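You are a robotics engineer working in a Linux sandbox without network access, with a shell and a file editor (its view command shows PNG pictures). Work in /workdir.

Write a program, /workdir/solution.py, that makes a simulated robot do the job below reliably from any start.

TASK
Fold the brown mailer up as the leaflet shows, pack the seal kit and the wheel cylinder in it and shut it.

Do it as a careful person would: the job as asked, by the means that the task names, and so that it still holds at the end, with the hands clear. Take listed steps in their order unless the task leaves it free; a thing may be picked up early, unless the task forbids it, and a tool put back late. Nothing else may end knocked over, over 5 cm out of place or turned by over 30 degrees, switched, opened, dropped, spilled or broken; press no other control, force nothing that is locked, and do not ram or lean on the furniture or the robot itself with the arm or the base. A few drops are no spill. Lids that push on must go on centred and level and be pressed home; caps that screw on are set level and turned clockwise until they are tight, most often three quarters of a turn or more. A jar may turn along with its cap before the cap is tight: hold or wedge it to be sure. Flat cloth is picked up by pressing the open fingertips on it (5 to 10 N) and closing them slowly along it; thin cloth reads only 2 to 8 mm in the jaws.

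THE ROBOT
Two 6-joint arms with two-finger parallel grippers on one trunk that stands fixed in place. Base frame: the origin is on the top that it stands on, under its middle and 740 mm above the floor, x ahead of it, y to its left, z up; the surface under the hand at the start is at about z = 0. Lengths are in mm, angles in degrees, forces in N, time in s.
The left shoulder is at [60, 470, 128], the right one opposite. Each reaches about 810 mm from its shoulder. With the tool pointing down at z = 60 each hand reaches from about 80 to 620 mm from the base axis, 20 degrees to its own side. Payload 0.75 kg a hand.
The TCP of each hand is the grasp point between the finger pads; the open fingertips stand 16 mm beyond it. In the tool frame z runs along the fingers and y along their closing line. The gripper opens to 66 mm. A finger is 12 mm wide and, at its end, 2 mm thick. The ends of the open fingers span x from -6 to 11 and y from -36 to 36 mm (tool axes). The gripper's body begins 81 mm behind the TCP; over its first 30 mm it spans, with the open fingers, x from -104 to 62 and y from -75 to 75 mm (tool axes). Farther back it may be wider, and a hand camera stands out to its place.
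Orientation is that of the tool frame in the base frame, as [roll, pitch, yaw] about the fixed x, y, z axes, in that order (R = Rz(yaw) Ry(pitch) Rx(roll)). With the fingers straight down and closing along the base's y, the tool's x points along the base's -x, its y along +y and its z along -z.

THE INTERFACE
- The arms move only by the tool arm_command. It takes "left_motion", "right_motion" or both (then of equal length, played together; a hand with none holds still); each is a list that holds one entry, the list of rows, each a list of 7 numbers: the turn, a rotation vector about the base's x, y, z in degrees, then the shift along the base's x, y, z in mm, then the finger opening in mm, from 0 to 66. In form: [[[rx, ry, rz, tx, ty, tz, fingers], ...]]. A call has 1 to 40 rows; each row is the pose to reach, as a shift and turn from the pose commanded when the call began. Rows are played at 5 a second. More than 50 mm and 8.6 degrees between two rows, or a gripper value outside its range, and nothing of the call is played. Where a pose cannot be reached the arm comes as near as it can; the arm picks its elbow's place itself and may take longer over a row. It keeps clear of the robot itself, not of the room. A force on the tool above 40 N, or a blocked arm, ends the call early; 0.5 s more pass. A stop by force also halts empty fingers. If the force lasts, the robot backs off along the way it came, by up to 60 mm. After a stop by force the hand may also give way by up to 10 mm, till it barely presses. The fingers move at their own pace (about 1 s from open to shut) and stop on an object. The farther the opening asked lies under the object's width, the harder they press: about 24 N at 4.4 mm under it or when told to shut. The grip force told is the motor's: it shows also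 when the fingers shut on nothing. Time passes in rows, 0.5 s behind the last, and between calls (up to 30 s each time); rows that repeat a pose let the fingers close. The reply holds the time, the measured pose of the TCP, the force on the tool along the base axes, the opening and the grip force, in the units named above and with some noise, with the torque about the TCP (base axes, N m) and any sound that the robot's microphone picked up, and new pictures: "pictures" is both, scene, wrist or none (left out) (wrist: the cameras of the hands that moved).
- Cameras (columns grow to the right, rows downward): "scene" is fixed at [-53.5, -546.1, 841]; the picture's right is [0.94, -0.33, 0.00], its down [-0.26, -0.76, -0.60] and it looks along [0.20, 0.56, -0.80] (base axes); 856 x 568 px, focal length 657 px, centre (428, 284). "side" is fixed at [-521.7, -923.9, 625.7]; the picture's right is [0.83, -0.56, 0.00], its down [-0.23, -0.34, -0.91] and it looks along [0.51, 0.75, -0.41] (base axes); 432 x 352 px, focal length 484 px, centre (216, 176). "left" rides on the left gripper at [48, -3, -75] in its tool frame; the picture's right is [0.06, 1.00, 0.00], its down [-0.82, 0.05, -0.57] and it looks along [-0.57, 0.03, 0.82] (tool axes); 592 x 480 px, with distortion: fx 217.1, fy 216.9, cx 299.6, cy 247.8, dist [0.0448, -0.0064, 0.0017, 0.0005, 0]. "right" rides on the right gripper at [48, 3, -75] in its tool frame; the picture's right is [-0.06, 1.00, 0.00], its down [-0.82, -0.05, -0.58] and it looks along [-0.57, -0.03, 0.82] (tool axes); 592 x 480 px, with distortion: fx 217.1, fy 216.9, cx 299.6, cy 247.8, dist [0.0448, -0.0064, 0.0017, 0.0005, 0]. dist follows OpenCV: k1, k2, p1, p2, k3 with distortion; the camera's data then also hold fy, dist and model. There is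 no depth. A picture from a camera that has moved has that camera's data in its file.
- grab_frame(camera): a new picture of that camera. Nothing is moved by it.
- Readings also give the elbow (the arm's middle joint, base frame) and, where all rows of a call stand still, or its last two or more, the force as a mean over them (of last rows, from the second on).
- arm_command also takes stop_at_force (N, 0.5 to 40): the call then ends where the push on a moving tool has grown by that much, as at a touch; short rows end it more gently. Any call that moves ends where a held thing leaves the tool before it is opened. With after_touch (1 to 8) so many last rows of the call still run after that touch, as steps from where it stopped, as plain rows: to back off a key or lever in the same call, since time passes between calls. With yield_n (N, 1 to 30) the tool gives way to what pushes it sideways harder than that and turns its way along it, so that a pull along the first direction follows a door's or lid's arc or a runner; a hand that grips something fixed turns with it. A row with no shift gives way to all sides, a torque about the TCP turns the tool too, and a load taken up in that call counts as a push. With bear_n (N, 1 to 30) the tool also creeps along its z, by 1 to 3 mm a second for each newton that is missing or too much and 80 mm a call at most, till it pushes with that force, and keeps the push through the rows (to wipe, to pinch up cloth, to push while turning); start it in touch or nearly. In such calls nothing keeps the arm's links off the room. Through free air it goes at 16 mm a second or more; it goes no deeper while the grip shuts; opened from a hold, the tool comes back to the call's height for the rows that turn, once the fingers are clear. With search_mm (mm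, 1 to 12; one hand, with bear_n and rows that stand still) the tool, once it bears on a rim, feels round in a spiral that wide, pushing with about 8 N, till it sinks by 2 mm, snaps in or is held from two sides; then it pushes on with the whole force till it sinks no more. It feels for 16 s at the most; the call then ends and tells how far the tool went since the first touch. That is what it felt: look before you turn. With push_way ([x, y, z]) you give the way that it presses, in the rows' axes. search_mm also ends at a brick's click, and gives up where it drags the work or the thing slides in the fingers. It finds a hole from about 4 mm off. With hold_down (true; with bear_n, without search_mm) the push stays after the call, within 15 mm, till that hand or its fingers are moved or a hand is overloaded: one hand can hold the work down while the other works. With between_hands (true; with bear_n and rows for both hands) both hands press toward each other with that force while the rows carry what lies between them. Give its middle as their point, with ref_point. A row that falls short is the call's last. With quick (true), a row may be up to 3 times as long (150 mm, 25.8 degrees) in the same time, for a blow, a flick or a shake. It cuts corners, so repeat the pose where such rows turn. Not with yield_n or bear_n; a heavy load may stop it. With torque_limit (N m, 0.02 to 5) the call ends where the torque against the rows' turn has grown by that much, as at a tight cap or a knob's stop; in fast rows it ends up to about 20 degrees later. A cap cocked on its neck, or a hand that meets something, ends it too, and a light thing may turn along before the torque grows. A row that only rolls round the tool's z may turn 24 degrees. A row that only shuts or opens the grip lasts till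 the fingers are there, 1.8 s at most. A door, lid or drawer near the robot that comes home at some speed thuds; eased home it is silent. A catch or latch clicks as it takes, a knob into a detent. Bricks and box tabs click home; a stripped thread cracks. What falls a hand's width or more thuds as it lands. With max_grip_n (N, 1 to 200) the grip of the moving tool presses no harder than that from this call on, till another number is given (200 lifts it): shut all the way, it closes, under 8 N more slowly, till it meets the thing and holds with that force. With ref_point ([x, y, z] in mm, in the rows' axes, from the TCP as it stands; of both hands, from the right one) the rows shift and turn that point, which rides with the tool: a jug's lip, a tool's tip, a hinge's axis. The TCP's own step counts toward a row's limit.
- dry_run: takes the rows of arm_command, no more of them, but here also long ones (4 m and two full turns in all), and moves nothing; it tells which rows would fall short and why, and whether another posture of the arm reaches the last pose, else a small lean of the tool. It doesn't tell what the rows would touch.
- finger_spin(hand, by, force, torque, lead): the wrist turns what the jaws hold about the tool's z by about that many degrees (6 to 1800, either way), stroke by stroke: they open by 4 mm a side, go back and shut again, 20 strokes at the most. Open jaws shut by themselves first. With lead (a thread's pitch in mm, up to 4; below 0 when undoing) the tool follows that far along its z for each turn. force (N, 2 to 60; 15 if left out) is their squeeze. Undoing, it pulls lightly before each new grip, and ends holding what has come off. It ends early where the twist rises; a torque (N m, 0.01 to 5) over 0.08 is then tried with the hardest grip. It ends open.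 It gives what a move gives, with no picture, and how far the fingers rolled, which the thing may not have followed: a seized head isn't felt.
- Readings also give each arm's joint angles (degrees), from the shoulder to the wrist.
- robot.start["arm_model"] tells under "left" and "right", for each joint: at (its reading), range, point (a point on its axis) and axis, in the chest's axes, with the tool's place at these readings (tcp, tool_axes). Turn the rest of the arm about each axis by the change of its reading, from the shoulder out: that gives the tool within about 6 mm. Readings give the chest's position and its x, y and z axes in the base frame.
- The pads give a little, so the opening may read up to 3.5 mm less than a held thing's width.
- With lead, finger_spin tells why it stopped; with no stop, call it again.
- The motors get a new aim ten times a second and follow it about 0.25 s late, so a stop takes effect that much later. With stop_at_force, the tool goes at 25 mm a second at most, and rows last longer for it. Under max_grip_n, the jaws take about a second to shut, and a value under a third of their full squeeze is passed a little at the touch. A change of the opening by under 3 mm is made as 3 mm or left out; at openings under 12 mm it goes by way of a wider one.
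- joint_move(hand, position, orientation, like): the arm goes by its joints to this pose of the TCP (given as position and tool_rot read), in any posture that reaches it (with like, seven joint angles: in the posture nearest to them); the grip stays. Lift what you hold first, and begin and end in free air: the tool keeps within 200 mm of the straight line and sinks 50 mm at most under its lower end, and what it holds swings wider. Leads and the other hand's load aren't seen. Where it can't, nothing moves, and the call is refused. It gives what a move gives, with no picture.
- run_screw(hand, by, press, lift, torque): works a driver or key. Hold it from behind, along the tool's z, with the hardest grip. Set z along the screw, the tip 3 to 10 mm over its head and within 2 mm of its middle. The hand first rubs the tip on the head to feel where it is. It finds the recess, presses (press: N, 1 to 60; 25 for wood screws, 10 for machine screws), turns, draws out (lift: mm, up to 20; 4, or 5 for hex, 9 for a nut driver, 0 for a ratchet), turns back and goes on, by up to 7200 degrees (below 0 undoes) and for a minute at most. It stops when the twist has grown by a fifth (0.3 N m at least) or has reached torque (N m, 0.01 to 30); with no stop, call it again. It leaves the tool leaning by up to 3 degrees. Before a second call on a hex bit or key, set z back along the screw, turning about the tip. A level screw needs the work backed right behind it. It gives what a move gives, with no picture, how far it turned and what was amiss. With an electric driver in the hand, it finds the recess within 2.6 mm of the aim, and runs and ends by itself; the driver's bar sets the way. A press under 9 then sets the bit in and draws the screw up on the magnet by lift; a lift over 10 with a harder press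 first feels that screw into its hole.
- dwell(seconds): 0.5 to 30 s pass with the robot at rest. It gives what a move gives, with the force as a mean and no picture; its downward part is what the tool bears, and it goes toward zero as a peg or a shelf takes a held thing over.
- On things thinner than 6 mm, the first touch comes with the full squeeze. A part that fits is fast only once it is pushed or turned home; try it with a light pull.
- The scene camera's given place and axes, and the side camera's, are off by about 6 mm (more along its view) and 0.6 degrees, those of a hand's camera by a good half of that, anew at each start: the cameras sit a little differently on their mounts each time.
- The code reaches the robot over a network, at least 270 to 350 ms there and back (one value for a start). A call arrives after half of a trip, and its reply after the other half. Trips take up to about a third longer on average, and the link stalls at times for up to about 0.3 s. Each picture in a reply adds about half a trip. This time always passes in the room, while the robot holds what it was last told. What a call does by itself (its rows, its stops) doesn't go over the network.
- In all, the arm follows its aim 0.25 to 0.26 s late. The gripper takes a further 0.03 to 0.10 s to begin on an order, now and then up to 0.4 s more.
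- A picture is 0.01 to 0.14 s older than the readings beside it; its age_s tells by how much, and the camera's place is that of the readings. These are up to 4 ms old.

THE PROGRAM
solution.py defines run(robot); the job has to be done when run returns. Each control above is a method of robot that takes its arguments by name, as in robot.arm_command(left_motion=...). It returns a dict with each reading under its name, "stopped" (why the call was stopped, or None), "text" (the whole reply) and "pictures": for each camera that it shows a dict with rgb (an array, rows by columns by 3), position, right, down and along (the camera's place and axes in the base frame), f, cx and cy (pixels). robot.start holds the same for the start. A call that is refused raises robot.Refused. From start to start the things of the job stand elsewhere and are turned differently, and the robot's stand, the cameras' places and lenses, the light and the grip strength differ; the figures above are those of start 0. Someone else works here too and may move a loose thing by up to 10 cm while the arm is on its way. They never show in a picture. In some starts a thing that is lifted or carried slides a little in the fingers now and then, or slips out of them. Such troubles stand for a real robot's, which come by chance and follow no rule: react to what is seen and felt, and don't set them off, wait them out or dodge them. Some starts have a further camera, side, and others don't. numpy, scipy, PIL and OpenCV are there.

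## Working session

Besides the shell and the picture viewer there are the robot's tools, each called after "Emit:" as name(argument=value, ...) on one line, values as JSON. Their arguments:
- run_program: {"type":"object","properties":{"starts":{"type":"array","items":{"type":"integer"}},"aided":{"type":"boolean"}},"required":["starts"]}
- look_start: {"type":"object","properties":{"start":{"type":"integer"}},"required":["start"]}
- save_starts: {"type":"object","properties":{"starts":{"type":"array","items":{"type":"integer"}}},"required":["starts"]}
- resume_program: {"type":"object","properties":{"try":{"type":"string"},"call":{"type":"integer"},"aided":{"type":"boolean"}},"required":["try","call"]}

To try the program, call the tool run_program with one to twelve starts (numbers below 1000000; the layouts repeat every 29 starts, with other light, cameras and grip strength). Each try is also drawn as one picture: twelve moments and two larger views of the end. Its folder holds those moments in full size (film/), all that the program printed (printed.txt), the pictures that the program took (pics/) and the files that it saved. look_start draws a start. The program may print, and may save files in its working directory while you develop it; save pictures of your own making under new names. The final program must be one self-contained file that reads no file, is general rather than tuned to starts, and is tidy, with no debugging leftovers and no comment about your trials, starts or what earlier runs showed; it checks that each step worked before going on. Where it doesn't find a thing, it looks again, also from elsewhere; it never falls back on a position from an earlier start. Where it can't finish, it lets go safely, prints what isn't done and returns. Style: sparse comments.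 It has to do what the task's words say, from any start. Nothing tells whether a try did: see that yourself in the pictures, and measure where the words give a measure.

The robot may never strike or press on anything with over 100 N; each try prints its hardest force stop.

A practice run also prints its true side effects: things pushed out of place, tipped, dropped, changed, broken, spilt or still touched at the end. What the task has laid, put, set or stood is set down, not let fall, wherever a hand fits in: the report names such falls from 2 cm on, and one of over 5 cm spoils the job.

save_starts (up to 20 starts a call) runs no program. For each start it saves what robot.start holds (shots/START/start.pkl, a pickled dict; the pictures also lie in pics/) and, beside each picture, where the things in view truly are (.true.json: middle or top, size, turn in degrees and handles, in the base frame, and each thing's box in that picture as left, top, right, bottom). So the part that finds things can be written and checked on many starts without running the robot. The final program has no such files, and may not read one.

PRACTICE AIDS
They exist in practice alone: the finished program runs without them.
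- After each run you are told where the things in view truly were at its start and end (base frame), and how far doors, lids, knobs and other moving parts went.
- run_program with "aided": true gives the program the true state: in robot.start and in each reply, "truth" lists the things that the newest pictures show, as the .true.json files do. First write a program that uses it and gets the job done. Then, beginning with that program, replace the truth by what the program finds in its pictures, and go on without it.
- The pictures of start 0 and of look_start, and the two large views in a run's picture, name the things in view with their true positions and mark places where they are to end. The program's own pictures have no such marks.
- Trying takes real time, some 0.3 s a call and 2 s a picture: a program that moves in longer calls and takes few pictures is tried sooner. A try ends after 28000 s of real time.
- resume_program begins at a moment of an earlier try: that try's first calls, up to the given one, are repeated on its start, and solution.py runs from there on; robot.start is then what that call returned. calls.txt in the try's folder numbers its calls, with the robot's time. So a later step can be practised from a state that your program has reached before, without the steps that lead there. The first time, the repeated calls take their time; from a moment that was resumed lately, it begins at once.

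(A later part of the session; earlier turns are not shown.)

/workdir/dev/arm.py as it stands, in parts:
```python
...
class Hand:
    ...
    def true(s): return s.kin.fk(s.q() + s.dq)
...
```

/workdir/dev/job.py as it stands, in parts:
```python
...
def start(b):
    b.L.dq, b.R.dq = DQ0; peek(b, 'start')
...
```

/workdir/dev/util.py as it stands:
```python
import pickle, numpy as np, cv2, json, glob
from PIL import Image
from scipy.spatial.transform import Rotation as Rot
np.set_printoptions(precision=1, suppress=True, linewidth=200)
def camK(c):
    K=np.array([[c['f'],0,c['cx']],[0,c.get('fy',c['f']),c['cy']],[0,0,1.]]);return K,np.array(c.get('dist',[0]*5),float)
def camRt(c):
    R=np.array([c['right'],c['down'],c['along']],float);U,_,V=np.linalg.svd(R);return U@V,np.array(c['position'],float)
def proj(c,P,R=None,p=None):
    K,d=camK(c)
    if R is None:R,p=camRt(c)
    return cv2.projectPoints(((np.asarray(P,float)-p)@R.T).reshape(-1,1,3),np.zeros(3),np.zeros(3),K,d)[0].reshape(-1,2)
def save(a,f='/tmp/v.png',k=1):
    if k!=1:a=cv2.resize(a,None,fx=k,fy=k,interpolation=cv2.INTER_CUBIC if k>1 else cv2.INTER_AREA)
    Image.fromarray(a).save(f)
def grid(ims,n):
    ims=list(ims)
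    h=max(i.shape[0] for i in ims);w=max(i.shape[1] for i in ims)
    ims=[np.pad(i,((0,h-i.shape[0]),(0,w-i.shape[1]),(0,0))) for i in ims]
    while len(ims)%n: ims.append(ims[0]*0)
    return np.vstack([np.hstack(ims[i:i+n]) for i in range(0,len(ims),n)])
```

```bash
cd /workdir; cat dev/chk.py mock.py dev/geo.py dev/plan.py dev/o/o16.py rs.py v.py a.sh b.sh dev/c.py; tail -30 runs/072_start0/log.txt; ls runs/072_start0 | tail -40
```

```text
"""clearance model (dev only)"""
from scipy.spatial import ConvexHull
import itertools
def boxv(x,y,z): return np.array(list(itertools.product(x,y,z)),float)
class Cvx:
    def __init__(s,name,V,step=7):
        s.name,s.V=name,np.array(V,float);H=ConvexHull(s.V);s.tri=H.simplices;s.triN=H.equations[:,:3]
        s.eq=np.unique(H.equations.round(4),axis=0);E={tuple(sorted(e)) for t in H.simplices for e in itertools.combinations(t,2)}
        s.P=np.vstack([np.linspace(s.V[a],s.V[b],2+int(np.linalg.norm(s.V[a]-s.V[b])/step)) for a,b in E]);s.c=s.V.mean(0);s.r=np.linalg.norm(s.V-s.c,axis=1).max()
def dist(a,Ta,b,Tb,far=40):
    R=Tb[0].T@Ta[0];t=Tb[0].T@(Ta[1]-Tb[1])
    if np.linalg.norm(R@a.c+t-b.c)-a.r-b.r>far: return far
    return min(((a.P@R.T+t)@b.eq[:,:3].T+b.eq[:,3]).max(1).min(),(((b.P-t)@R)@a.eq[:,:3].T+a.eq[:,3]).max(1).min(),far)
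def fing(sg,lo): 
    L=[((-3,7),(0,2),16),((-9,12),(1.2,9),0)] if lo else [((-9,12),(1.2,9),0),((-22,22),(3.6,27),-36),((-28,28),(5,32),-53),((-28,28),(5,32),-75)]
    return Cvx('tip' if lo else 'finger',np.vstack([boxv(x,[sg*k for k in y],[z]) for x,y,z in L]),4)
FING={(sg,lo):fing(sg,lo) for sg in(1,-1) for lo in(0,1)}
BODY=[Cvx('rail',boxv((-33,25),(-75,75),(-105,-75))),Cvx('cam',boxv((25,62),(-9,9),(-95,-72))),Cvx('block',boxv((-115,-55),(-22,22),(-148,-92))),
      Cvx('bracket',boxv((-60,-30),(-20,20),(-150,-115))),Cvx('body',boxv((-33,33),(-33,33),(-225,-105)))]
FORE=Cvx('forearm',boxv((-28,28),(-28,28),(0,300)),15)
ring=lambda r,c:[(c[0]+r*np.cos(a),c[1]+r*np.sin(a),c[2]) for a in np.arange(8)*np.pi/4]
FIX=[Cvx('polefoot',ring(50,(0,0,4))+ring(45,(0,0,60))+ring(30,(-5,0,100))),Cvx('pole',ring(22,(-5,0,90))+ring(22,(-100,0,650)),15)]
ARMBASE=[Cvx('armbase',ring(105,(60,y,4))+ring(65,(60,y,90))) for y in(470,-470)]
PAN={k:Cvx(k,[(u,v,z) for u,v in p[3] for z in(0,3)],5) for k,p in PANELS.items()}
I3=(np.eye(3),np.zeros(3))
def hand_parts(kin,q,w):
    p,R,_,pt=kin.fk(q,True)
    out=[(c,(R,p+R[:,1]*k[0]*w/2)) for k,c in FING.items()]+[(c,(R,p)) for c in BODY]
    return out+[(FORE,(frame(pt[2]-pt[4],[0,0,1]),pt[4]))]
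def box_parts(m): return [(PAN[k],T) for k,T in m.frames().items()]
def near(X,Y,far=40): return min(((dist(a,Ta,b,Tb,far),a.name,b.name) for a,Ta in X for b,Tb in Y),default=(far,'',''))
def lowest(X): return min(((c.V@T[0].T+T[1])[:,2].min(),c.name,'table') for c,T in X)
def leaflet(t):
    R=Rz(t['yaw']+90);return Cvx('leaflet',[R@A(u,v,z)+A(*t['centre'][:2],0) for v in(-210,210) for u,z in((-96,0),(96,0),(50,265),(60,265))],15)
def goods(T):
    a,b=A(*T['seal kit']['centre']),A(*T['wheel cylinder']['centre']);d=a-b;R=Rz(np.degrees(np.arctan2(d[1],d[0])));c=A(*(a+b)[:2]/2,0)
    return [Cvx('board',boxv((-95,95),(-80,80),(0,12))@R.T+c,15),Cvx('goods',boxv((-72,72),(-44,44),(12,39))@R.T+c,15)]
def draw(parts,az,el,ctr,size=380,W=380):
    f=Rz(az)@A(np.cos(np.radians(el)),0,-np.sin(np.radians(el)));r=Rz(az)@A(0,-1,0);d=np.cross(f,r)
    im=np.full((W*4//5,W,3),255,np.uint8);zb=np.full(im.shape[:2],1e9,np.float32);Y,X=np.mgrid[:im.shape[0],:W]
    for col,L in parts:
        for c,T in L:
            V=(c.V@T[0].T+T[1]-ctr)@np.c_[r,d,f];V[:,:2]=V[:,:2]*W/size+(W/2,W*.4)
            for t,n in zip(c.tri,c.triN@T[0].T):
                if n@f>-1e-3: continue
                m=np.zeros(im.shape[:2],np.uint8);cv2.fillConvexPoly(m,np.int32(V[t,:2]*8),1,shift=3)
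                k=np.linalg.lstsq(np.c_[V[t,:2],np.ones(3)],V[t,2],rcond=None)[0];z=np.clip(k[0]*X+k[1]*Y+k[2],V[t,2].min(),V[t,2].max())
                m=(m>0)&(z<zb);zb[m]=z[m];im[m]=np.array(col)*(.6+.4*abs(n@unit([.35,.55,.75])))
    return im
#!/usr/bin/env python3
"""mock.py START [draw az el tag...]: run solution.py on ideal kinematics; reports reach and clearances per call"""
import sys,os,pickle,json,glob,numpy as np
sys.path.insert(0,'/workdir/dev');import util
s=int(sys.argv[1]);os.makedirs('/tmp/mock',exist_ok=True);os.chdir('/tmp/mock');ARG=sys.argv[2:]
exec(compile(open('/workdir/solution.py').read(),'solution.py','exec'));exec(open('/workdir/dev/chk.py').read())
st=pickle.load(open(f'/workdir/shots/{s}/start.pkl','rb'))
TT=[{t['name']:t for f in glob.glob(f'/workdir/shots/{k}/pics/*.true.json') for t in json.load(open(f))['things']} for k in range(29)];T=TT[s]
ROOM=[(c,I3) for t in ([T] if os.environ.get('OWN') else TT[:22]+TT[23:]) for c in([leaflet(t['box leaflet'])] if 'box leaflet' in t else [])+goods(t)]
IMS=[]
class M:
    class Refused(Exception):pass
    def __init__(s):
        s.start=dict(st,truth=list(T.values()));s.s={k:v for k,v in s.start.items() if k not in('pictures','text')};s.worst={};s.first=True
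        s.k={h:Kin(st['arm_model'][h],A(0,0,128)) for h in('left','right')};s.q={h:s.k[h].q0 for h in s.k};s.hist={h:[] for h in s.k};s.w={h:66 for h in s.k}
    def place(s,old):
        s.first=False
        for h in s.k: s.k[h]=Kin(old['arm_model'][h],A(0,0,128));s.q[h]=s.k[h].ik(*old[h]['cmd'],old[h]['aim'])[0];s.w[h]=old[h]['grip'];s.qa=None
        s.s=s.bot.last=old['last']
    def parts(s):
        return {h:hand_parts(s.k[h],s.q[h]-H.lead(s.q[h])+H.dq,s.w[h]) for h,H in(('left',s.bot.L),('right',s.bot.R))}
    def note(s,k,d):
        if d[0]<s.worst.get(k,(99,))[0]: s.worst[k]=d
    def check(s,moved):
        P=s.parts();s.note('hh',near(P['left'],P['right']))
        import inspect
        if any(f.function=='travel' for f in inspect.stack(0)):
            for h in moved: s.note(h[0]+'way',near(P[h],box_parts(s.bot.box)))
        for h in moved:
            X=[x for x in P[h] if x[0].name!='tip'];s.note(h[0]+'wp',(abs(s.q[h][4])-10,'',''));s.note(h[0]+'fix',near(P[h],[(c,I3) for c in FIX+ARMBASE]));s.note(h[0]+'low',lowest([x for x in X if x[0].name!='finger']));s.note(h[0]+'room',near(X[2:],ROOM,25))
    def expect(s,b,tag,e):
        m=b.box
        if s.first: t=T['brown mailer'];m.p,m.yaw=A(*t['centre'][:2],0),t['yaw']+90;s.first=False
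        if 'pose' in e: x,y,m.yaw=e.pop('pose');m.p=A(x,y,0)
        m.angle.update(e);P=s.parts();B=box_parts(m)
        for h in P: s.note(h[0]+'box',near([x for x in P[h] if x[0].name!='tip'],[x for x in B if x[0].name!='base']))
        print(tag,*([s.q[h][3:].round() for h in s.q] if os.environ.get('Q') else []),' '.join('%s:%.0f(%s/%s)'%(k,*d) for k,d in s.worst.items() if d[0]<(25 if k=='hh' or 'fix' in k else 1 if d[1]=='finger' else 12)));s.worst={}
        if ARG and any(a in tag for a in ARG[3:]):
            for az in ARG[1].split(','):
                im=draw([((235,190,130),B),((120,150,255),P['left']),((120,230,140),P['right']),((200,200,200),[(c,I3) for c in FIX])],m.yaw+float(az),float(ARG[2]),m.at(20,0,80),520);cv2.putText(im,tag,(3,14),0,.5,(255,0,0));IMS.append(im)
    def arm_command(s,**a):
        hs=[h for h in s.k if h+'_motion' in a];P0={h:s.k[h].fk(s.q[h]) for h in hs};PP=dict(P0)
        for i in range(len(a[hs[0]+'_motion'][0])):
            big=0
            for h in hs:
                r=a[h+'_motion'][0][i];p,R=P0[h][0]+r[3:6],rotv(r[:3])@P0[h][1];pp,RR=PP[h];PP[h]=p,R;big+=np.linalg.norm(p-pp)+np.linalg.norm(logr(R@RR.T))
                assert np.linalg.norm(p-pp)<50 and np.linalg.norm(logr(R@RR.T))<8.6,('row too long',h,p-pp,logr(R@RR.T))
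                s.q[h],e=s.k[h].ik(p,R,s.q[h]);s.hist[h].append(s.q[h]);s.w[h]=59 if r[6]==45 else r[6]
            if big>3: s.check(hs)
        s.s=dict(s.s,stopped=None)
        for h in hs:
            q=np.zeros(7);q[JOINTS]=qa=s.q[h]-getattr(s.bot,h[0].upper()).lead(s.q[h]);p,R=s.k[h].fk(qa)
            s.s.update({h+'_position':p,h+'_tool_rot':Rot.from_matrix(R).as_euler('xyz',degrees=True),h+'_joint angles':q,h+'_gripper_width':s.w[h]})
        return s.s
    def dwell(s,**a): return s.s
    def joint_move(s,hand,position,orientation):
        s.q[hand]=s.k[hand].ik(A(*position),rpy(orientation),s.q[hand])[0];return s.arm_command(**{hand+"_motion":[[[0,0,0,0,0,0,s.w[hand]]]]})
    def grab_frame(s,camera): return dict(truth=s.start['truth'],pictures={})
m=M()
try: run(m);print('mock ok')
except Exception as e:
    import traceback;tb=traceback.extract_tb(e.__traceback__);L=open('/workdir/solution.py').read().split('\n');print('FAIL',repr(e),[(t.name,t.lineno,L[t.lineno-1].strip()[:90] if 'solution' in t.filename else '') for t in tb[3:6]])
for h,v in m.hist.items():
    if len(v)>1:print(h,np.min(v,0).round(),np.max(v,0).round(),'maxstep',np.abs(np.diff(v,axis=0)).max(0).round())
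if IMS: util.save(util.grid(IMS,min(4,len(IMS))))
import numpy as np, cv2
from scipy.spatial.transform import Rotation as Rot
from scipy.optimize import least_squares
A = lambda *v: np.array(v, float)
def unit(v):
    v = np.asarray(v, float); return v / np.linalg.norm(v)
def rpy(v): return Rot.from_euler('xyz', v, degrees=True).as_matrix()
def rotv(v): return cv2.Rodrigues(np.radians(np.asarray(v, float)))[0]
def logr(R): return Rot.from_matrix(R).as_rotvec(degrees=True)
def Rz(a): return rotv([0, 0, a])
class Cam:
    def __init__(s, c):
        U, _, V = np.linalg.svd(np.array([c['right'], c['down'], c['along']], float).T)
        s.R, s.p = U @ V, np.array(c['position'], float)
        s.f = A(c['f'], c.get('fy', c['f'])); s.c = A(c['cx'], c['cy']); s.d = np.array(c.get('dist', [0] * 5), float)
        s.rgb = np.asarray(c['rgb']); s.img = s.rgb.astype(np.float32)
    def pix(s, Q):
        z = np.maximum(Q[..., 2], 1.); x, y = Q[..., 0] / z, Q[..., 1] / z
        r2 = np.minimum(x * x + y * y, 4.); k1, k2, p1, p2, k3 = s.d
        k = 1 + r2 * (k1 + r2 * (k2 + r2 * k3))
        return np.stack([x * k + 2 * p1 * x * y + p2 * (r2 + 2 * x * x), y * k + p1 * (r2 + 2 * y * y) + 2 * p2 * x * y], -1) * s.f + s.c
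    def proj(s, P, R=None, p=None):
        return s.pix((P - (s.p if p is None else p)) @ (s.R if R is None else R))
    def sample(s, q, img=None):
        q = q.astype(np.float32)
        return cv2.remap(s.img if img is None else img, q[..., 0], q[..., 1], cv2.INTER_LINEAR, borderValue=0)
HALF = [(-106, 0), (-106.8, 4), (-109, 7.4), (-112.5, 9.7), (-116.6, 10.5), (-116.6, 85), (-114.8, 85), (-113, 106.3), (-98.4, 132.3), (-58, 132.3), None,
        (-52.9, 136), (-52.9, 153.2), (-48.7, 153.2), (-48.7, 160), (-45.7, 223), (-12, 223), None, (12, 223), (45.7, 223), (48.7, 160), (48.7, 153.2), (52.9, 153.2), (52.9, 136), None,
        (58, 132.3), (98.4, 132.3), (113, 106.3), (113.5, 98), None, (124.5, 97.7), (131.8, 108.4), (141, 118), (150.7, 126), (160.3, 132.8), (189.5, 132.9), (209, 77), None,
        (218, 72.6), (255, 72.4), (263, 70), (268.5, 65.6), (272.3, 60), (274.2, 52), (274.2, 0)]
def outline(half=HALF, step=4.):
    P, N, I = [], [], []
    for i, (a, b) in enumerate(zip(half, half[1:])):
        if a is None or b is None: continue
        a, b = A(*a), A(*b); L = np.linalg.norm(b - a)
        if L < 3.6: continue
        t = (b - a) / L; n = max(1, int((L - 3) / step))
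        for k in range(n):
            q = a + t * (L / 2 + (k - (n - 1) / 2) * step)
            for sg in (1, -1):
                P.append((q[0], q[1] * sg, 3)); N.append((-t[1], t[0] * sg, 0)); I.append(i)
    return np.array(P), np.array(N), np.array(I)
OUT_P, OUT_N, OUT_I = outline()
def edge_search(cam, q, n, reach, feat):
    ts = np.arange(-reach - 3, reach + 3.01, .5)
    v = cam.sample(q[:, None] + n[:, None] * ts[None, :, None], feat)
    g = v[:, :-2] - v[:, 2:]
    g = cv2.GaussianBlur(g, (0, 0), 1., sigmaY=.01)
    inner = np.minimum(v[:, 0:-10], v[:, 2:-8]); outer = np.maximum(v[:, 10:], v[:, 8:-2])
    gg = g[:, 4:-4] * (1 - .3 * np.abs(ts[5:-5]) / reach) * (inner > .55) * (outer > .17)
    k = gg.argmax(1); r = np.arange(len(q))
    a, b, c = g[r, k + 3], g[r, k + 4], g[r, k + 5]
    d = ts[k + 5] + .5 * np.clip(.5 * (a - c) / np.minimum(a - 2 * b + c, -1e-6), -1, 1)
    return d, gg[r, k] > .035
def fit_flat(cam, R, p, reaches=(24, 16, 10, 6, 4, 3)):
    """Camera pose (R, p) in the blank's frame."""
    h, w = cam.img.shape[:2]
    red = cv2.GaussianBlur(cam.img[..., 0] * .7 + cam.img[..., 1] * .3, (0, 0), .6)
    g = np.stack(np.meshgrid(np.arange(-90, 240, 15.), np.arange(-60, 61, 15.), [3.]), -1).reshape(1, -1, 3)
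    v = cam.sample(cam.proj(g, R, p), red); feat = red / np.percentile(v[v > 0], 70)
    for reach in reaches:
        q = cam.proj(OUT_P, R, p); T = np.cross(OUT_N, A(0, 0, 1))
        t = cam.proj(OUT_P + T, R, p) - q; n = np.c_[t[:, 1], -t[:, 0]]; n /= np.linalg.norm(n, axis=1)[:, None]
        n *= np.sign(((cam.proj(OUT_P + OUT_N, R, p) - q) * n).sum(1))[:, None]
        d, ok = edge_search(cam, q, n, reach, feat)
        ok &= (q > 6).all(1) & (q < (w - 6, h - 6)).all(1) & (((OUT_P - p) @ R)[:, 2] > 20)
        tgt = ((q * n).sum(1) + d)[ok]; R0, p0 = R, p
        f = lambda x: np.r_[(cam.proj(OUT_P[ok], rotv(x[3:]) @ R0, p0 + x[:3]) * n[ok]).sum(1) - tgt, x[:3] / 30, x[3:] / 8]
        s = least_squares(f, np.zeros(6), loss='cauchy', f_scale=reach / 6, max_nfev=15)
        R, p = rotv(s.x[3:]) @ R0, p0 + s.x[:3]
    res = s.fun[:-6]
    return R, p, dict(ok=ok, res=res, n=n, q=q, d=d, good=int((np.abs(res) < 1).sum()), rms=np.sqrt(np.mean(np.minimum(res ** 2, 1))), H=s.jac.T @ s.jac)
"""stance optimiser (dev only): opt(frames(params)->list of (angles, {hand:(p,R,w,off)}), bounds)"""
import sys,pickle,json,glob,time
sys.path.insert(0,'/workdir/dev')
from util import *
for f in('geo','box','arm','chk'): exec(open(f'/workdir/dev/{f}.py').read())
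exec(open('/workdir/dev/job.py').read())
ST=pickle.load(open('/workdir/shots/0/start.pkl','rb'))
KIN={h[0].upper():Kin(ST['arm_model'][h],A(0,0,128)) for h in('left','right')}
TT=[{t['name']:t for f in glob.glob(f'/workdir/shots/{k}/pics/*.true.json') for t in json.load(open(f))['things']} for k in range(29)]
class Set:
    def __init__(s,parts):
        s.P=np.vstack([c.P@T[0].T+T[1] for c,T in parts]).astype(np.float32);s.pn=np.concatenate([[c.name]*len(c.P) for c,T in parts])
        N=[c.eq[:,:3]@T[0].T for c,T in parts];s.N=np.vstack(N).astype(np.float32);s.d=np.concatenate([c.eq[:,3]-n@T[1] for n,(c,T) in zip(N,parts)]).astype(np.float32)
        s.i=np.cumsum([0]+[len(n) for n in N[:-1]]);s.names=[c.name for c,T in parts];s.lo,s.hi=s.P.min(0)-40,s.P.max(0)+40
def half(a,b):
    k=((a.P>b.lo)&(a.P<b.hi)).all(1)
    if not k.any(): return 40,'',''
    D=np.maximum.reduceat(b.N@a.P[k].T+b.d[:,None],b.i,0);j,i=np.unravel_index(D.argmin(),D.shape)
    return float(D[j,i]),a.pn[k][i],b.names[j]
def gap(a,b):
    y=half(b,a);return min(half(a,b),(y[0],y[2],y[1]))
FIXS=Set([(c,I3) for c in FIX+ARMBASE])
def room(skip=(22,),only=None):
    L=[t for k,t in enumerate(TT) if k not in skip and(only is None or k in only)]
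    return Set([(leaflet(t['box leaflet']),I3) for t in L if 'box leaflet' in t]),Set([(c,I3) for t in L for c in goods(t)])
LEAF,GOODS=room()
m=Mailer();m.p,m.yaw=A(140,138,0),40.
WARM={}
def score(k,angles,poses,skip=('base',),goods=True):
    m.angle.update(dict.fromkeys(PANELS,0.));m.angle.update(angles);out={};H={}
    B=Set([x for x in box_parts(m) if x[0].name not in skip])
    for h,(p,R,w,off) in poses.items():
        kin=KIN[h];p=p-R@off;q,e=kin.ik(p,R,WARM[k,h]) if (k,h) in WARM else (None,9)
        if e>1 or q[4]<0: q=kin.solve(p,R)
        if q is None: return {h+'reach':(-60-np.linalg.norm(p-R[:,2]*200-kin.point[1])/20,'','')}
        WARM[k,h]=q;X=hand_parts(kin,q,w);H[h]=Set(X);Y=Set([x for x in X if x[0].name not in('tip','finger')]);Fi=Set([x for x in X if x[0].name=='finger'])
        pt=kin.fk(q,True)[3]
        out[h+'wp']=(min(q[4]-8,124-q[4]+12),'','');out[h+'roll']=(175-max(abs(q[5]),abs(q[3]))+5,'','');out[h+'elbow']=(min(q[2]-15,172-q[2]+10),'','')
        out[h+'fix']=(lambda g:(g[0]-8,*g[1:]))(gap(H[h],FIXS));out[h+'box']=gap(Y,B);g=gap(Fi,B);out[h+'fbox']=(g[0]+14,*g[1:]);out[h+'low']=(Y.P[:,2].min(),'','')
        out[h+'leaf']=half(Y,LEAF)
        if goods: out[h+'goods']=half(Y,GOODS)
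    if len(H)>1: out['hh']=(lambda g:(g[0]-6,*g[1:]))(gap(H['L'],H['R']))
    return out
def opt(frames,bounds,secs=40,x0=None,seed=0,cap=25,**kw):
    names=list(bounds);lo,hi=np.array([bounds[n] for n in names],float).T;rng=np.random.default_rng(seed)
    def ev(x):
        return {(k,n):v for k,f in enumerate(frames(**dict(zip(names,x)))) for n,v in score(k,*f,**kw).items()}
    def cost(x): return np.log(np.exp(-np.minimum([v[0] for v in ev(x).values()],cap)/3).sum())*3
    t=time.time();P=[]
    if x0: P.append((cost(x:=np.array(x0,float)),x))
    while time.time()-t<secs*.3: x=rng.uniform(lo,hi);P.append((cost(x),x))
    P=sorted(P,key=lambda a:a[0])[:4];n=0
    while time.time()-t<secs:
        f=(time.time()-t)/secs;i=n%(len(P) if f<.7 else 1);n+=1
        x=np.clip(P[i][1]+rng.normal(size=len(lo))*(hi-lo)*.2*(1.1-f)*(rng.random(len(lo))<.5),lo,hi);c=cost(x)
        if c<P[i][0]: P[i]=c,x
        if f>.65: P.sort(key=lambda a:a[0])
    for c,x in P[:2 if secs else 1]:
        print('%.0f'%-c,' '.join('%s=%.0f'%a for a in zip(names,x)),'|',' '.join('%d%s:%.0f(%s/%s)'%(*k,*v) for k,v in sorted(ev(x).items(),key=lambda a:a[1][0])[:6]))
    return dict(zip(names,P[0][1]))
def view(frames,x,az=(0,70),el=35,ks=None):
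    ims=[]
    for k,(angles,poses) in enumerate(frames(**x)):
        if ks and k not in ks: continue
        score(k,angles,poses);P=[(col,hand_parts(KIN[h],WARM[k,h],poses[h][2])) for h,col in(('L',(120,150,255)),('R',(120,230,140))) if h in poses]
        ims+=[draw([((235,190,130),box_parts(m)),*P,((200,200,200),[(c,I3) for c in FIX])],m.yaw+a,el,m.at(20,0,80),520) for a in az]
    save(grid(ims,min(4,len(ims))))
def holder(u,v,hd,tilt,roll,w=0,z=3):
    R=m.aim(hd,tilt,roll);return m.at(u,v,z)-sole(R,w),R,w,TIP
def pusher(name,spot,angles,R,w=0):
    n=m.frames(**angles)[name][0][:,2];off=pad(R,w) if w else TIP
    return m.on(name,*spot,0,**angles)-n*nose(R,n),R,w,off
exec(open('/workdir/dev/plan.py').read())
W=dict(front=90,back=90,lid=-8,innerL=12,fearL=-33,bearL=-36,tuck=15,fearR=90,bearR=90,outerR=90,topR=90,innerR=90)
def pre(**k): m.angle.update(dict.fromkeys(PANELS,0.));m.angle.update(W);m.angle.update(k)
class B: box=m;L='L';R='R'
s=Side(B,'L')
def sw(e,Q,a,r,z,w): return s.at(e*(51.5-r*np.sin(np.radians(a))),-88-r*np.cos(np.radians(a)),z)-Q@(finger(Q,s.way(e,0,0),w)-TIP),Q,w,TIP
def ear2(a,Q): pre();return (*s.face('bear',82.5,-121,Q,top=26)(a),0,TIP)
def hol(u,v,hd,t,roll,w=66):
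    Q=s.aim(hd,t,roll);off=finger(Q,s.way(1,0,0),w);return s.at(u,v,3)+UP*((Q@(off-TIP))[2]+nose(Q,-UP,w)),Q,w,off
def roll(g,tilt,w):
    pre();Q=rotv(m.way(0,-15,0))@s.aim(90,tilt,90);k=dict(outer=90,top=g*.47,inner=g*.53)
    return dict(W,fearL=90,bearL=90,**s.all(k)),(s.on('inner',-10,-213,0,**k),Q,w,finger(Q,s.way(0,1,0),w))
def hol(u,v,hd,t,roll,w):
    Q=s.aim(hd,t,roll);return s.at(u,v,3)-sole(Q,w),Q,w,TIP
m.p,m.yaw=A(260,55,0),0.
def H(u,v,hd,t,ro,bh,bt,br):
    h=hol(u,v,hd,t,ro,WID);Q2=s.aim(bh,bt,br);Q3=s.aim(95,28,0)
    return [(dict(W,**k),dict(L=L,R=h)) for k,L in(({'bearL':40},ear2(40,Q2)),({'bearL':160},ear2(160,Q2)),({'bearL':87,'fearL':160},sw(-1,Q3,160,36,33,0)))]+[(a,dict(L=L,R=h)) for a,L in(roll(115,12,58),roll(150,8,38))]
def F(h0,t0,r0,h1,t1,r1,w):
    P=lambda a,*v:np.interp(a,(90,150),v)
    return [(dict(W,bearL=87,fearL=a),dict(L=sw(-1,s.aim(P(a,h0,h1),P(a,t0,t1),P(a,r0,r1)),a,r,z,k))) for a,r,z,k in((-50,26,17,60),(25,30,19,w),(90,34,27,w),(116,35,31,0),(150,36,33,0))]
if sys.argv[1]=='h':
    for WID,x0 in((0,[-15,40,-90,25,180,24,34,150]),(66,[-22,35,-100,15,190,24,34,150]),(0,[-15,40,-90,25,90,24,34,150])):
        x=opt(H,dict(u=(-30,20),v=(30,48),hd=(-180,0),t=(0,44),ro=(-200,200),bh=(15,45),bt=(30,44),br=(135,170)),45,skip=('base','bearL','fearL','innerL'),x0=x0);print(WID,WARM[0,'R'][3:].round(),WARM[0,'L'][3:].round())
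else:
    for sd in(0,1):
        x=opt(F,dict(h0=(60,110),t0=(15,56),r0=(-25,25),h1=(80,115),t1=(15,50),r1=(-25,25),w=(27,29)),60,skip=('base','fearL'),x0=[86,50,0,96,40,0,28],seed=sd);print([WARM[k,'L'][3:].round() for k in range(5)])
#!/usr/bin/env python3
"""rs.py RUNNO STEP: arm a resume from the state saved after STEP (no args: disarm)"""
import sys,os,glob,pickle,shutil
if len(sys.argv)<2:
    if os.path.exists('/workdir/resume.pkl'): os.remove('/workdir/resume.pkl')
else:
    d=glob.glob('/workdir/runs/%03d*'%int(sys.argv[1]))[0];shutil.copy(f'{d}/state_{sys.argv[2]}.pkl','/workdir/resume.pkl')
    print('try',os.path.basename(d),'call',pickle.load(open('/workdir/resume.pkl','rb'))['n'])
#!/usr/bin/env python3
"""v.py [run] pattern... : montage of saved pkl pictures of a run (default newest)"""
import sys,os; sys.path.insert(0,'/workdir/dev')
from util import *
a=sys.argv[1:]
runs=sorted(glob.glob('/workdir/runs/*'),key=os.path.getmtime)
run=runs[-1]
if a and a[0].startswith('@'): run=sorted(glob.glob('/workdir/runs/'+a.pop(0)[1:]+'*'))[0]
W=420;n=3
while a and a[0][:2] in('w=','n='):
    k=a.pop(0)
    if k[0]=='w':W=int(k[2:])
    else:n=int(k[2:])
fs=[f for p in a for f in sorted(glob.glob(f'{run}/[0-9]*{p}*.pkl'))]
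ims=[]
for f in fs:
    r,last=pickle.load(open(f,'rb'))
    for k,c in r['pictures'].items():
        im=c['rgb']
        if k in('scene','side'):
            m=[t for t in r.get('truth') or [] if t['name']=='brown mailer']
            ctr=np.array(m[0]['centre'] if m else [200,100,0.])+[20,0,50]
            q=proj(c,[ctr])[0];s=230*c['f']/np.linalg.norm(ctr-c['position'])
            M=np.array([[W/2/s,0,W/2-q[0]*W/2/s],[0,W/2/s,W*.405-q[1]*W/2/s]])
            im=cv2.warpAffine(im,M,(W,int(W*.81)),flags=cv2.INTER_CUBIC)
        else: im=cv2.resize(im[::-1,::-1],(W,int(W*.81)),interpolation=cv2.INTER_AREA)
        im=np.ascontiguousarray(im);cv2.putText(im,os.path.basename(f)[:-4],(3,14),0,.5,(255,0,0),1);ims.append(im)
save(grid(ims,min(n,len(ims))))
#!/bin/bash
# short form of the newest log: events, and the angles that changed
./l.sh | grep -E " t [0-9]|==|>>|FAIL|${1:-zzzz}" | python3 -c "
import sys,re
A={};P=None
for l in sys.stdin:
    l=l.rstrip();k=re.match(r'(\d+ \S+) t [\d.]+ (\(.*?\)|None) ?(.*)',l)
    if not k: print(l.replace('; the commanded pose is now the measured one','').replace('(the readings are from after the stop)','')[:150]);continue
    n=dict(x.split('=') for x in k[3].split());p=re.findall(r'-?\d+(?=\.0)|\d+(?=\)$)',k[2]);p=','.join(p[:2]+p[3:])
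    print(k[1],'('+p+')' if p!=P else '',' '.join(a+'='+v for a,v in n.items() if abs(int(v)-A.get(a,0))>1));P=p
    A.update({a:int(v) for a,v in n.items() if abs(int(v)-A.get(a,0))>1})
"
#!/bin/bash
cd /workdir; cat dev/geo.py dev/box.py dev/arm.py dev/dbg.py "$@" > solution.py; python3 -m py_compile solution.py
exec(open('/workdir/dev/plan.py').read())
DQ0 = A(2.0, .4, -.5, -3.3, -.4, .2), A(-.2, 0, .3, -.3, .25, -4.3)
f=sorted(glob.glob('/workdir/runs/%s*/*%s*.pkl'%(sys.argv[1],sys.argv[2])))[0]
r,last=pickle.load(open(f,'rb'))
T={t['name'].replace('brown mailer ',''):t for t in r['truth']};t=T['brown mailer'];m.p,m.yaw=A(*t['centre'][:2],0),t['yaw']+90
src=open('/workdir/dev/dbg.py').read();exec(src[src.index('NAMES ='):src.index('KNOWN')])
m.angle.update({NAMES[k]:v['now'] for k,v in T.items() if k in NAMES and 'now' in v})
H={h:hand_parts(KIN[h],A(*last[n+'_joint angles'])[JOINTS]+dq,last[n+'_gripper_width']) for h,n,dq in(('L','left',DQ0[0]),('R','right',DQ0[1]))}
print('hh',near(H['L'],H['R']))
for h in H:
    print(h,[ (a.name,)+tuple(np.round(d[0],1) if i==0 else d[2] for i in(0,1)) for a,Ta in H[h] for d in [near([(a,Ta)],box_parts(m))] if d[0]<12], m.local(H[h][1][1][1]+H[h][1][1][0]@TIP))
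print('pole',near(box_parts(m),[(c,I3) for c in FIX]))
== side_inL
388 low l tip [ -4.2 227.8   7.1] err [1.8 0.2 1.2] F [10. -3. -6.] w 65.6
389 under l tip [ -4.7 205.8   6.7] err [1.3 1.2 0.7] F [-9.  6.  2.] w 65.6
== side_upL
391 up t 665.0 ([268.0, 62.0, 2.0], -1.0, 0) front=89 lid=-8 fearL=88 outerL=73 topL=8 innerL=25 fearR=89 bearR=90 outerR=90 topR=82 innerR=98
393 free t 668.6 ([268.0, 62.0, 2.0], -1.0, 0) front=89 back=89 fearL=84 outerL=34 innerL=15 fearR=89 bearR=90 outerR=90 topR=82 innerR=98
== side_overL
398 push t 681.5 ([268.0, 62.0, 2.0], -1.0, 0) front=89 fearL=88 bearL=88 outerL=76 topL=8 innerL=26 fearR=89 bearR=90 outerR=90 topR=82 innerR=98
400 roll50 t 683.8 ([268.0, 62.0, 2.0], -1.0, 0) front=89 lid=-8 fearL=90 bearL=90 outerL=90 topL=12 innerL=29 fearR=89 bearR=90 outerR=90 topR=82 innerR=98
    on inner [-11.5 205.   -1.6] tip [-10.1  91.2 103.9] w 65.3 F [-5. 12.  1.] 0.1
402 roll75 t 686.0 ([268.0, 62.0, 2.0], -1.0, 0) front=89 back=89 lid=-8 fearL=90 bearL=90 outerL=90 topL=34 innerL=36 bearR=90 outerR=90 topR=82 innerR=98
    on inner [-11.6 208.3  -1.8] tip [-9.9 71.3 84.8] w 65.3 F [-2.  5.  5.] 0.2
404 roll100 t 688.1 ([268.0, 62.0, 2.0], -1.0, 0) front=89 back=89 lid=-8 fearL=90 bearL=90 outerL=90 topL=61 innerL=36 bearR=90 outerR=90 topR=82 innerR=98
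    on inner [ -9.7 211.6  -2.4] tip [-7.9 62.2 60.9] w 65.6 F [1. 2. 8.] 0.0
406 roll120 t 690.8 ([268.0, 62.0, 2.0], -1.0, 0) front=89 back=89 fearL=89 bearL=89 outerL=89 topL=85 innerL=36 bearR=90 outerR=90 topR=82 innerR=98
    on inner [-10.8 211.8  -2.9] tip [-9.3 62.2 39.4] w 55.4 F [-2.  1.  6.] 0.3
408 roll135 t 692.7 ([269.0, 62.0, 2.0], -1.0, 0) front=89 back=89 fearL=89 bearL=89 outerL=89 topL=98 innerL=38 fearR=89 bearR=90 outerR=90 topR=82 innerR=98
    on inner [-10.6 210.9  -3.3] tip [-9.5 66.9 29.3] w 47.8 F [-2.  3.  3.] 0.6
410 roll148 t 695.1 ([269.0, 62.0, 2.0], -1.0, 0) front=89 back=89 fearL=90 bearL=90 outerL=90 topL=99 innerL=51 bearR=90 outerR=90 topR=82 innerR=98
    on inner [ -9.2 209.3  -3.2] tip [-8.6 72.1 22.6] w 39.4 F [-5.  7.  3.] 0.2
412 roll158 t 696.8 ([269.0, 62.0, 2.0], -1.0, 0) front=89 back=89 lid=-8 fearL=90 bearL=90 outerL=90 topL=99 innerL=60 outerR=90 topR=82 innerR=98
    on inner [ -9.9 210.5  -3.1] tip [-9.5 74.9 18.3] w 31.6 F [-3.  9.  2.] 0.9
414 pinch t 699.9 ([268.0, 63.0, 2.0], 0.0, 0) front=89 back=89 fearL=90 bearL=90 outerL=90 topL=71 innerL=109 fearR=89 outerR=90 topR=82 innerR=98
    on inner [ -8.  208.2  -2.7] tip [-7.8 82.1 20.2] w 8.9 F [  6. -12.  -3.] 24.2
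== seatL
416 >> heard: click
417 bear t 704.9 ([269.0, 62.0, 2.0], -1.0, 0) front=89 back=89 fearL=90 bearL=90 outerL=90 topL=82 innerL=98 fearR=90 outerR=90 topR=82 innerR=98
417 bear l tip [-4.8 82.   4.2] err [  5.5  -1.  -16. ] F [-3.  8. 20.] w 9.7
421 off t 711.1 ([268.0, 63.0, 2.0], 0.0, 0) front=89 back=89 lid=-8 fearL=89 outerL=90 topL=82 innerL=97 fearR=89 outerR=90 topR=82 innerR=97
391_up_scene.pkl
393_free_scene.pkl
398_push_scene.pkl
400_roll50_left.pkl
402_roll75_left.pkl
404_roll100_left.pkl
406_roll120_left.pkl
408_roll135_left.pkl
410_roll148_left.pkl
412_roll158_left.pkl
414_pinch_left.pkl
417_bear_left.pkl
421_off_scene.pkl
calls.txt
film
film.png
log.txt
pics
printed.txt
solution.py
state_seatL.pkl
state_side_inL.pkl
state_side_overL.pkl
state_side_upL.pkl
```

View /workdir/start0/pics/000_scene.png

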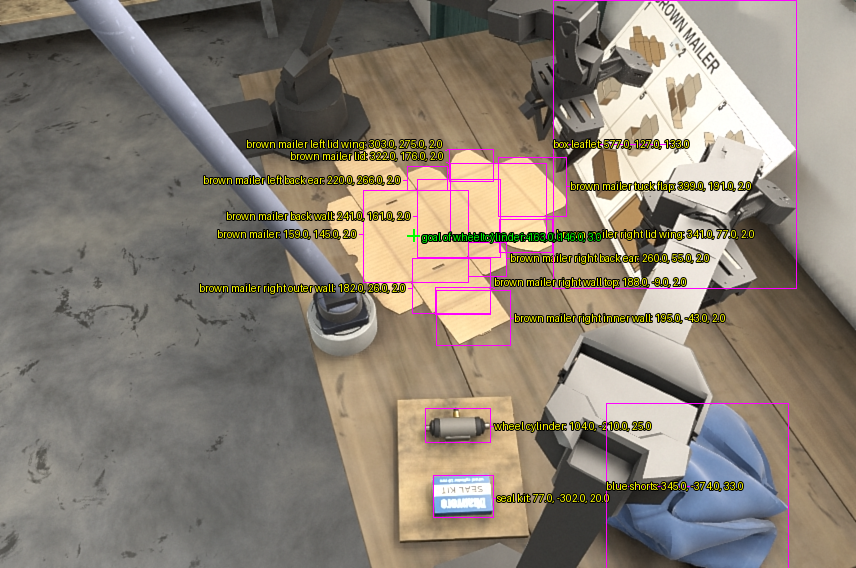

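```bash
cd /workdir
python3 - <<'E'
import json,glob
for k in (0,1,2,3):
    T={t['name']:t for f in glob.glob(f'/workdir/shots/{k}/pics/*.true.json') for t in json.load(open(f))['things']}
    for n in T:
        if n in('seal kit','wheel cylinder') or 'goal' in n and k==0: print(k,T[n])
E
python3 - <<'E'
import sys;sys.path.insert(0,'/workdir/dev')
from util import *
ims=[]
for k in range(8):
    st=pickle.load(open(f'/workdir/shots/{k}/start.pkl','rb'));c=st['pictures']['scene']
    T={t['name']:t for f in glob.glob(f'/workdir/shots/{k}/pics/*scene.true.json') for t in json.load(open(f))['things']}
    q=proj(c,[np.array(T['wheel cylinder']['centre'],float)])[0].astype(int)
    im=cv2.resize(c['rgb'][q[1]-45:q[1]+45,q[0]-50:q[0]+50],None,fx=3,fy=3,interpolation=cv2.INTER_CUBIC);cv2.putText(im,'%d yaw %d'%(k,T['wheel cylinder']['yaw']),(3,14),0,.5,(255,0,0));ims.append(im)
save(grid(ims,4))
E
```

```text
0 {'name': 'seal kit', 'centre': [77.0, -302.0, 20.0], 'size': [72.0, 46.0, 16.0], 'yaw': 164.0, 'tilt': 0, 'foot_top_z': [12.0, 28.0]}
0 {'name': 'wheel cylinder', 'centre': [104.0, -210.0, 25.0], 'size': [86.0, 42.0, 26.0], 'yaw': 164.0, 'tilt': 0, 'foot_top_z': [12.0, 38.0]}
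1 {'name': 'seal kit', 'centre': [81.0, -169.0, 20.0], 'size': [72.0, 46.0, 16.0], 'yaw': 28.0, 'tilt': 0, 'foot_top_z': [12.0, 28.0]}
1 {'name': 'wheel cylinder', 'centre': [125.0, -255.0, 25.0], 'size': [86.0, 42.0, 26.0], 'yaw': 28.0, 'tilt': 0, 'foot_top_z': [12.0, 38.0]}
2 {'name': 'seal kit', 'centre': [109.0, -222.0, 20.0], 'size': [72.0, 46.0, 16.0], 'yaw': -90.0, 'tilt': 0, 'foot_top_z': [12.0, 28.0]}
2 {'name': 'wheel cylinder', 'centre': [13.0, -222.0, 25.0], 'size': [86.0, 42.0, 26.0], 'yaw': -90.0, 'tilt': 0, 'foot_top_z': [12.0, 38.0]}
3 {'name': 'seal kit', 'centre': [18.0, -189.0, 20.0], 'size': [72.0, 46.0, 16.0], 'yaw': 84.0, 'tilt': 0, 'foot_top_z': [12.0, 28.0]}
3 {'name': 'wheel cylinder', 'centre': [114.0, -199.0, 25.0], 'size': [86.0, 42.0, 26.0], 'yaw': 84.0, 'tilt': 0, 'foot_top_z': [12.0, 38.0]}
```

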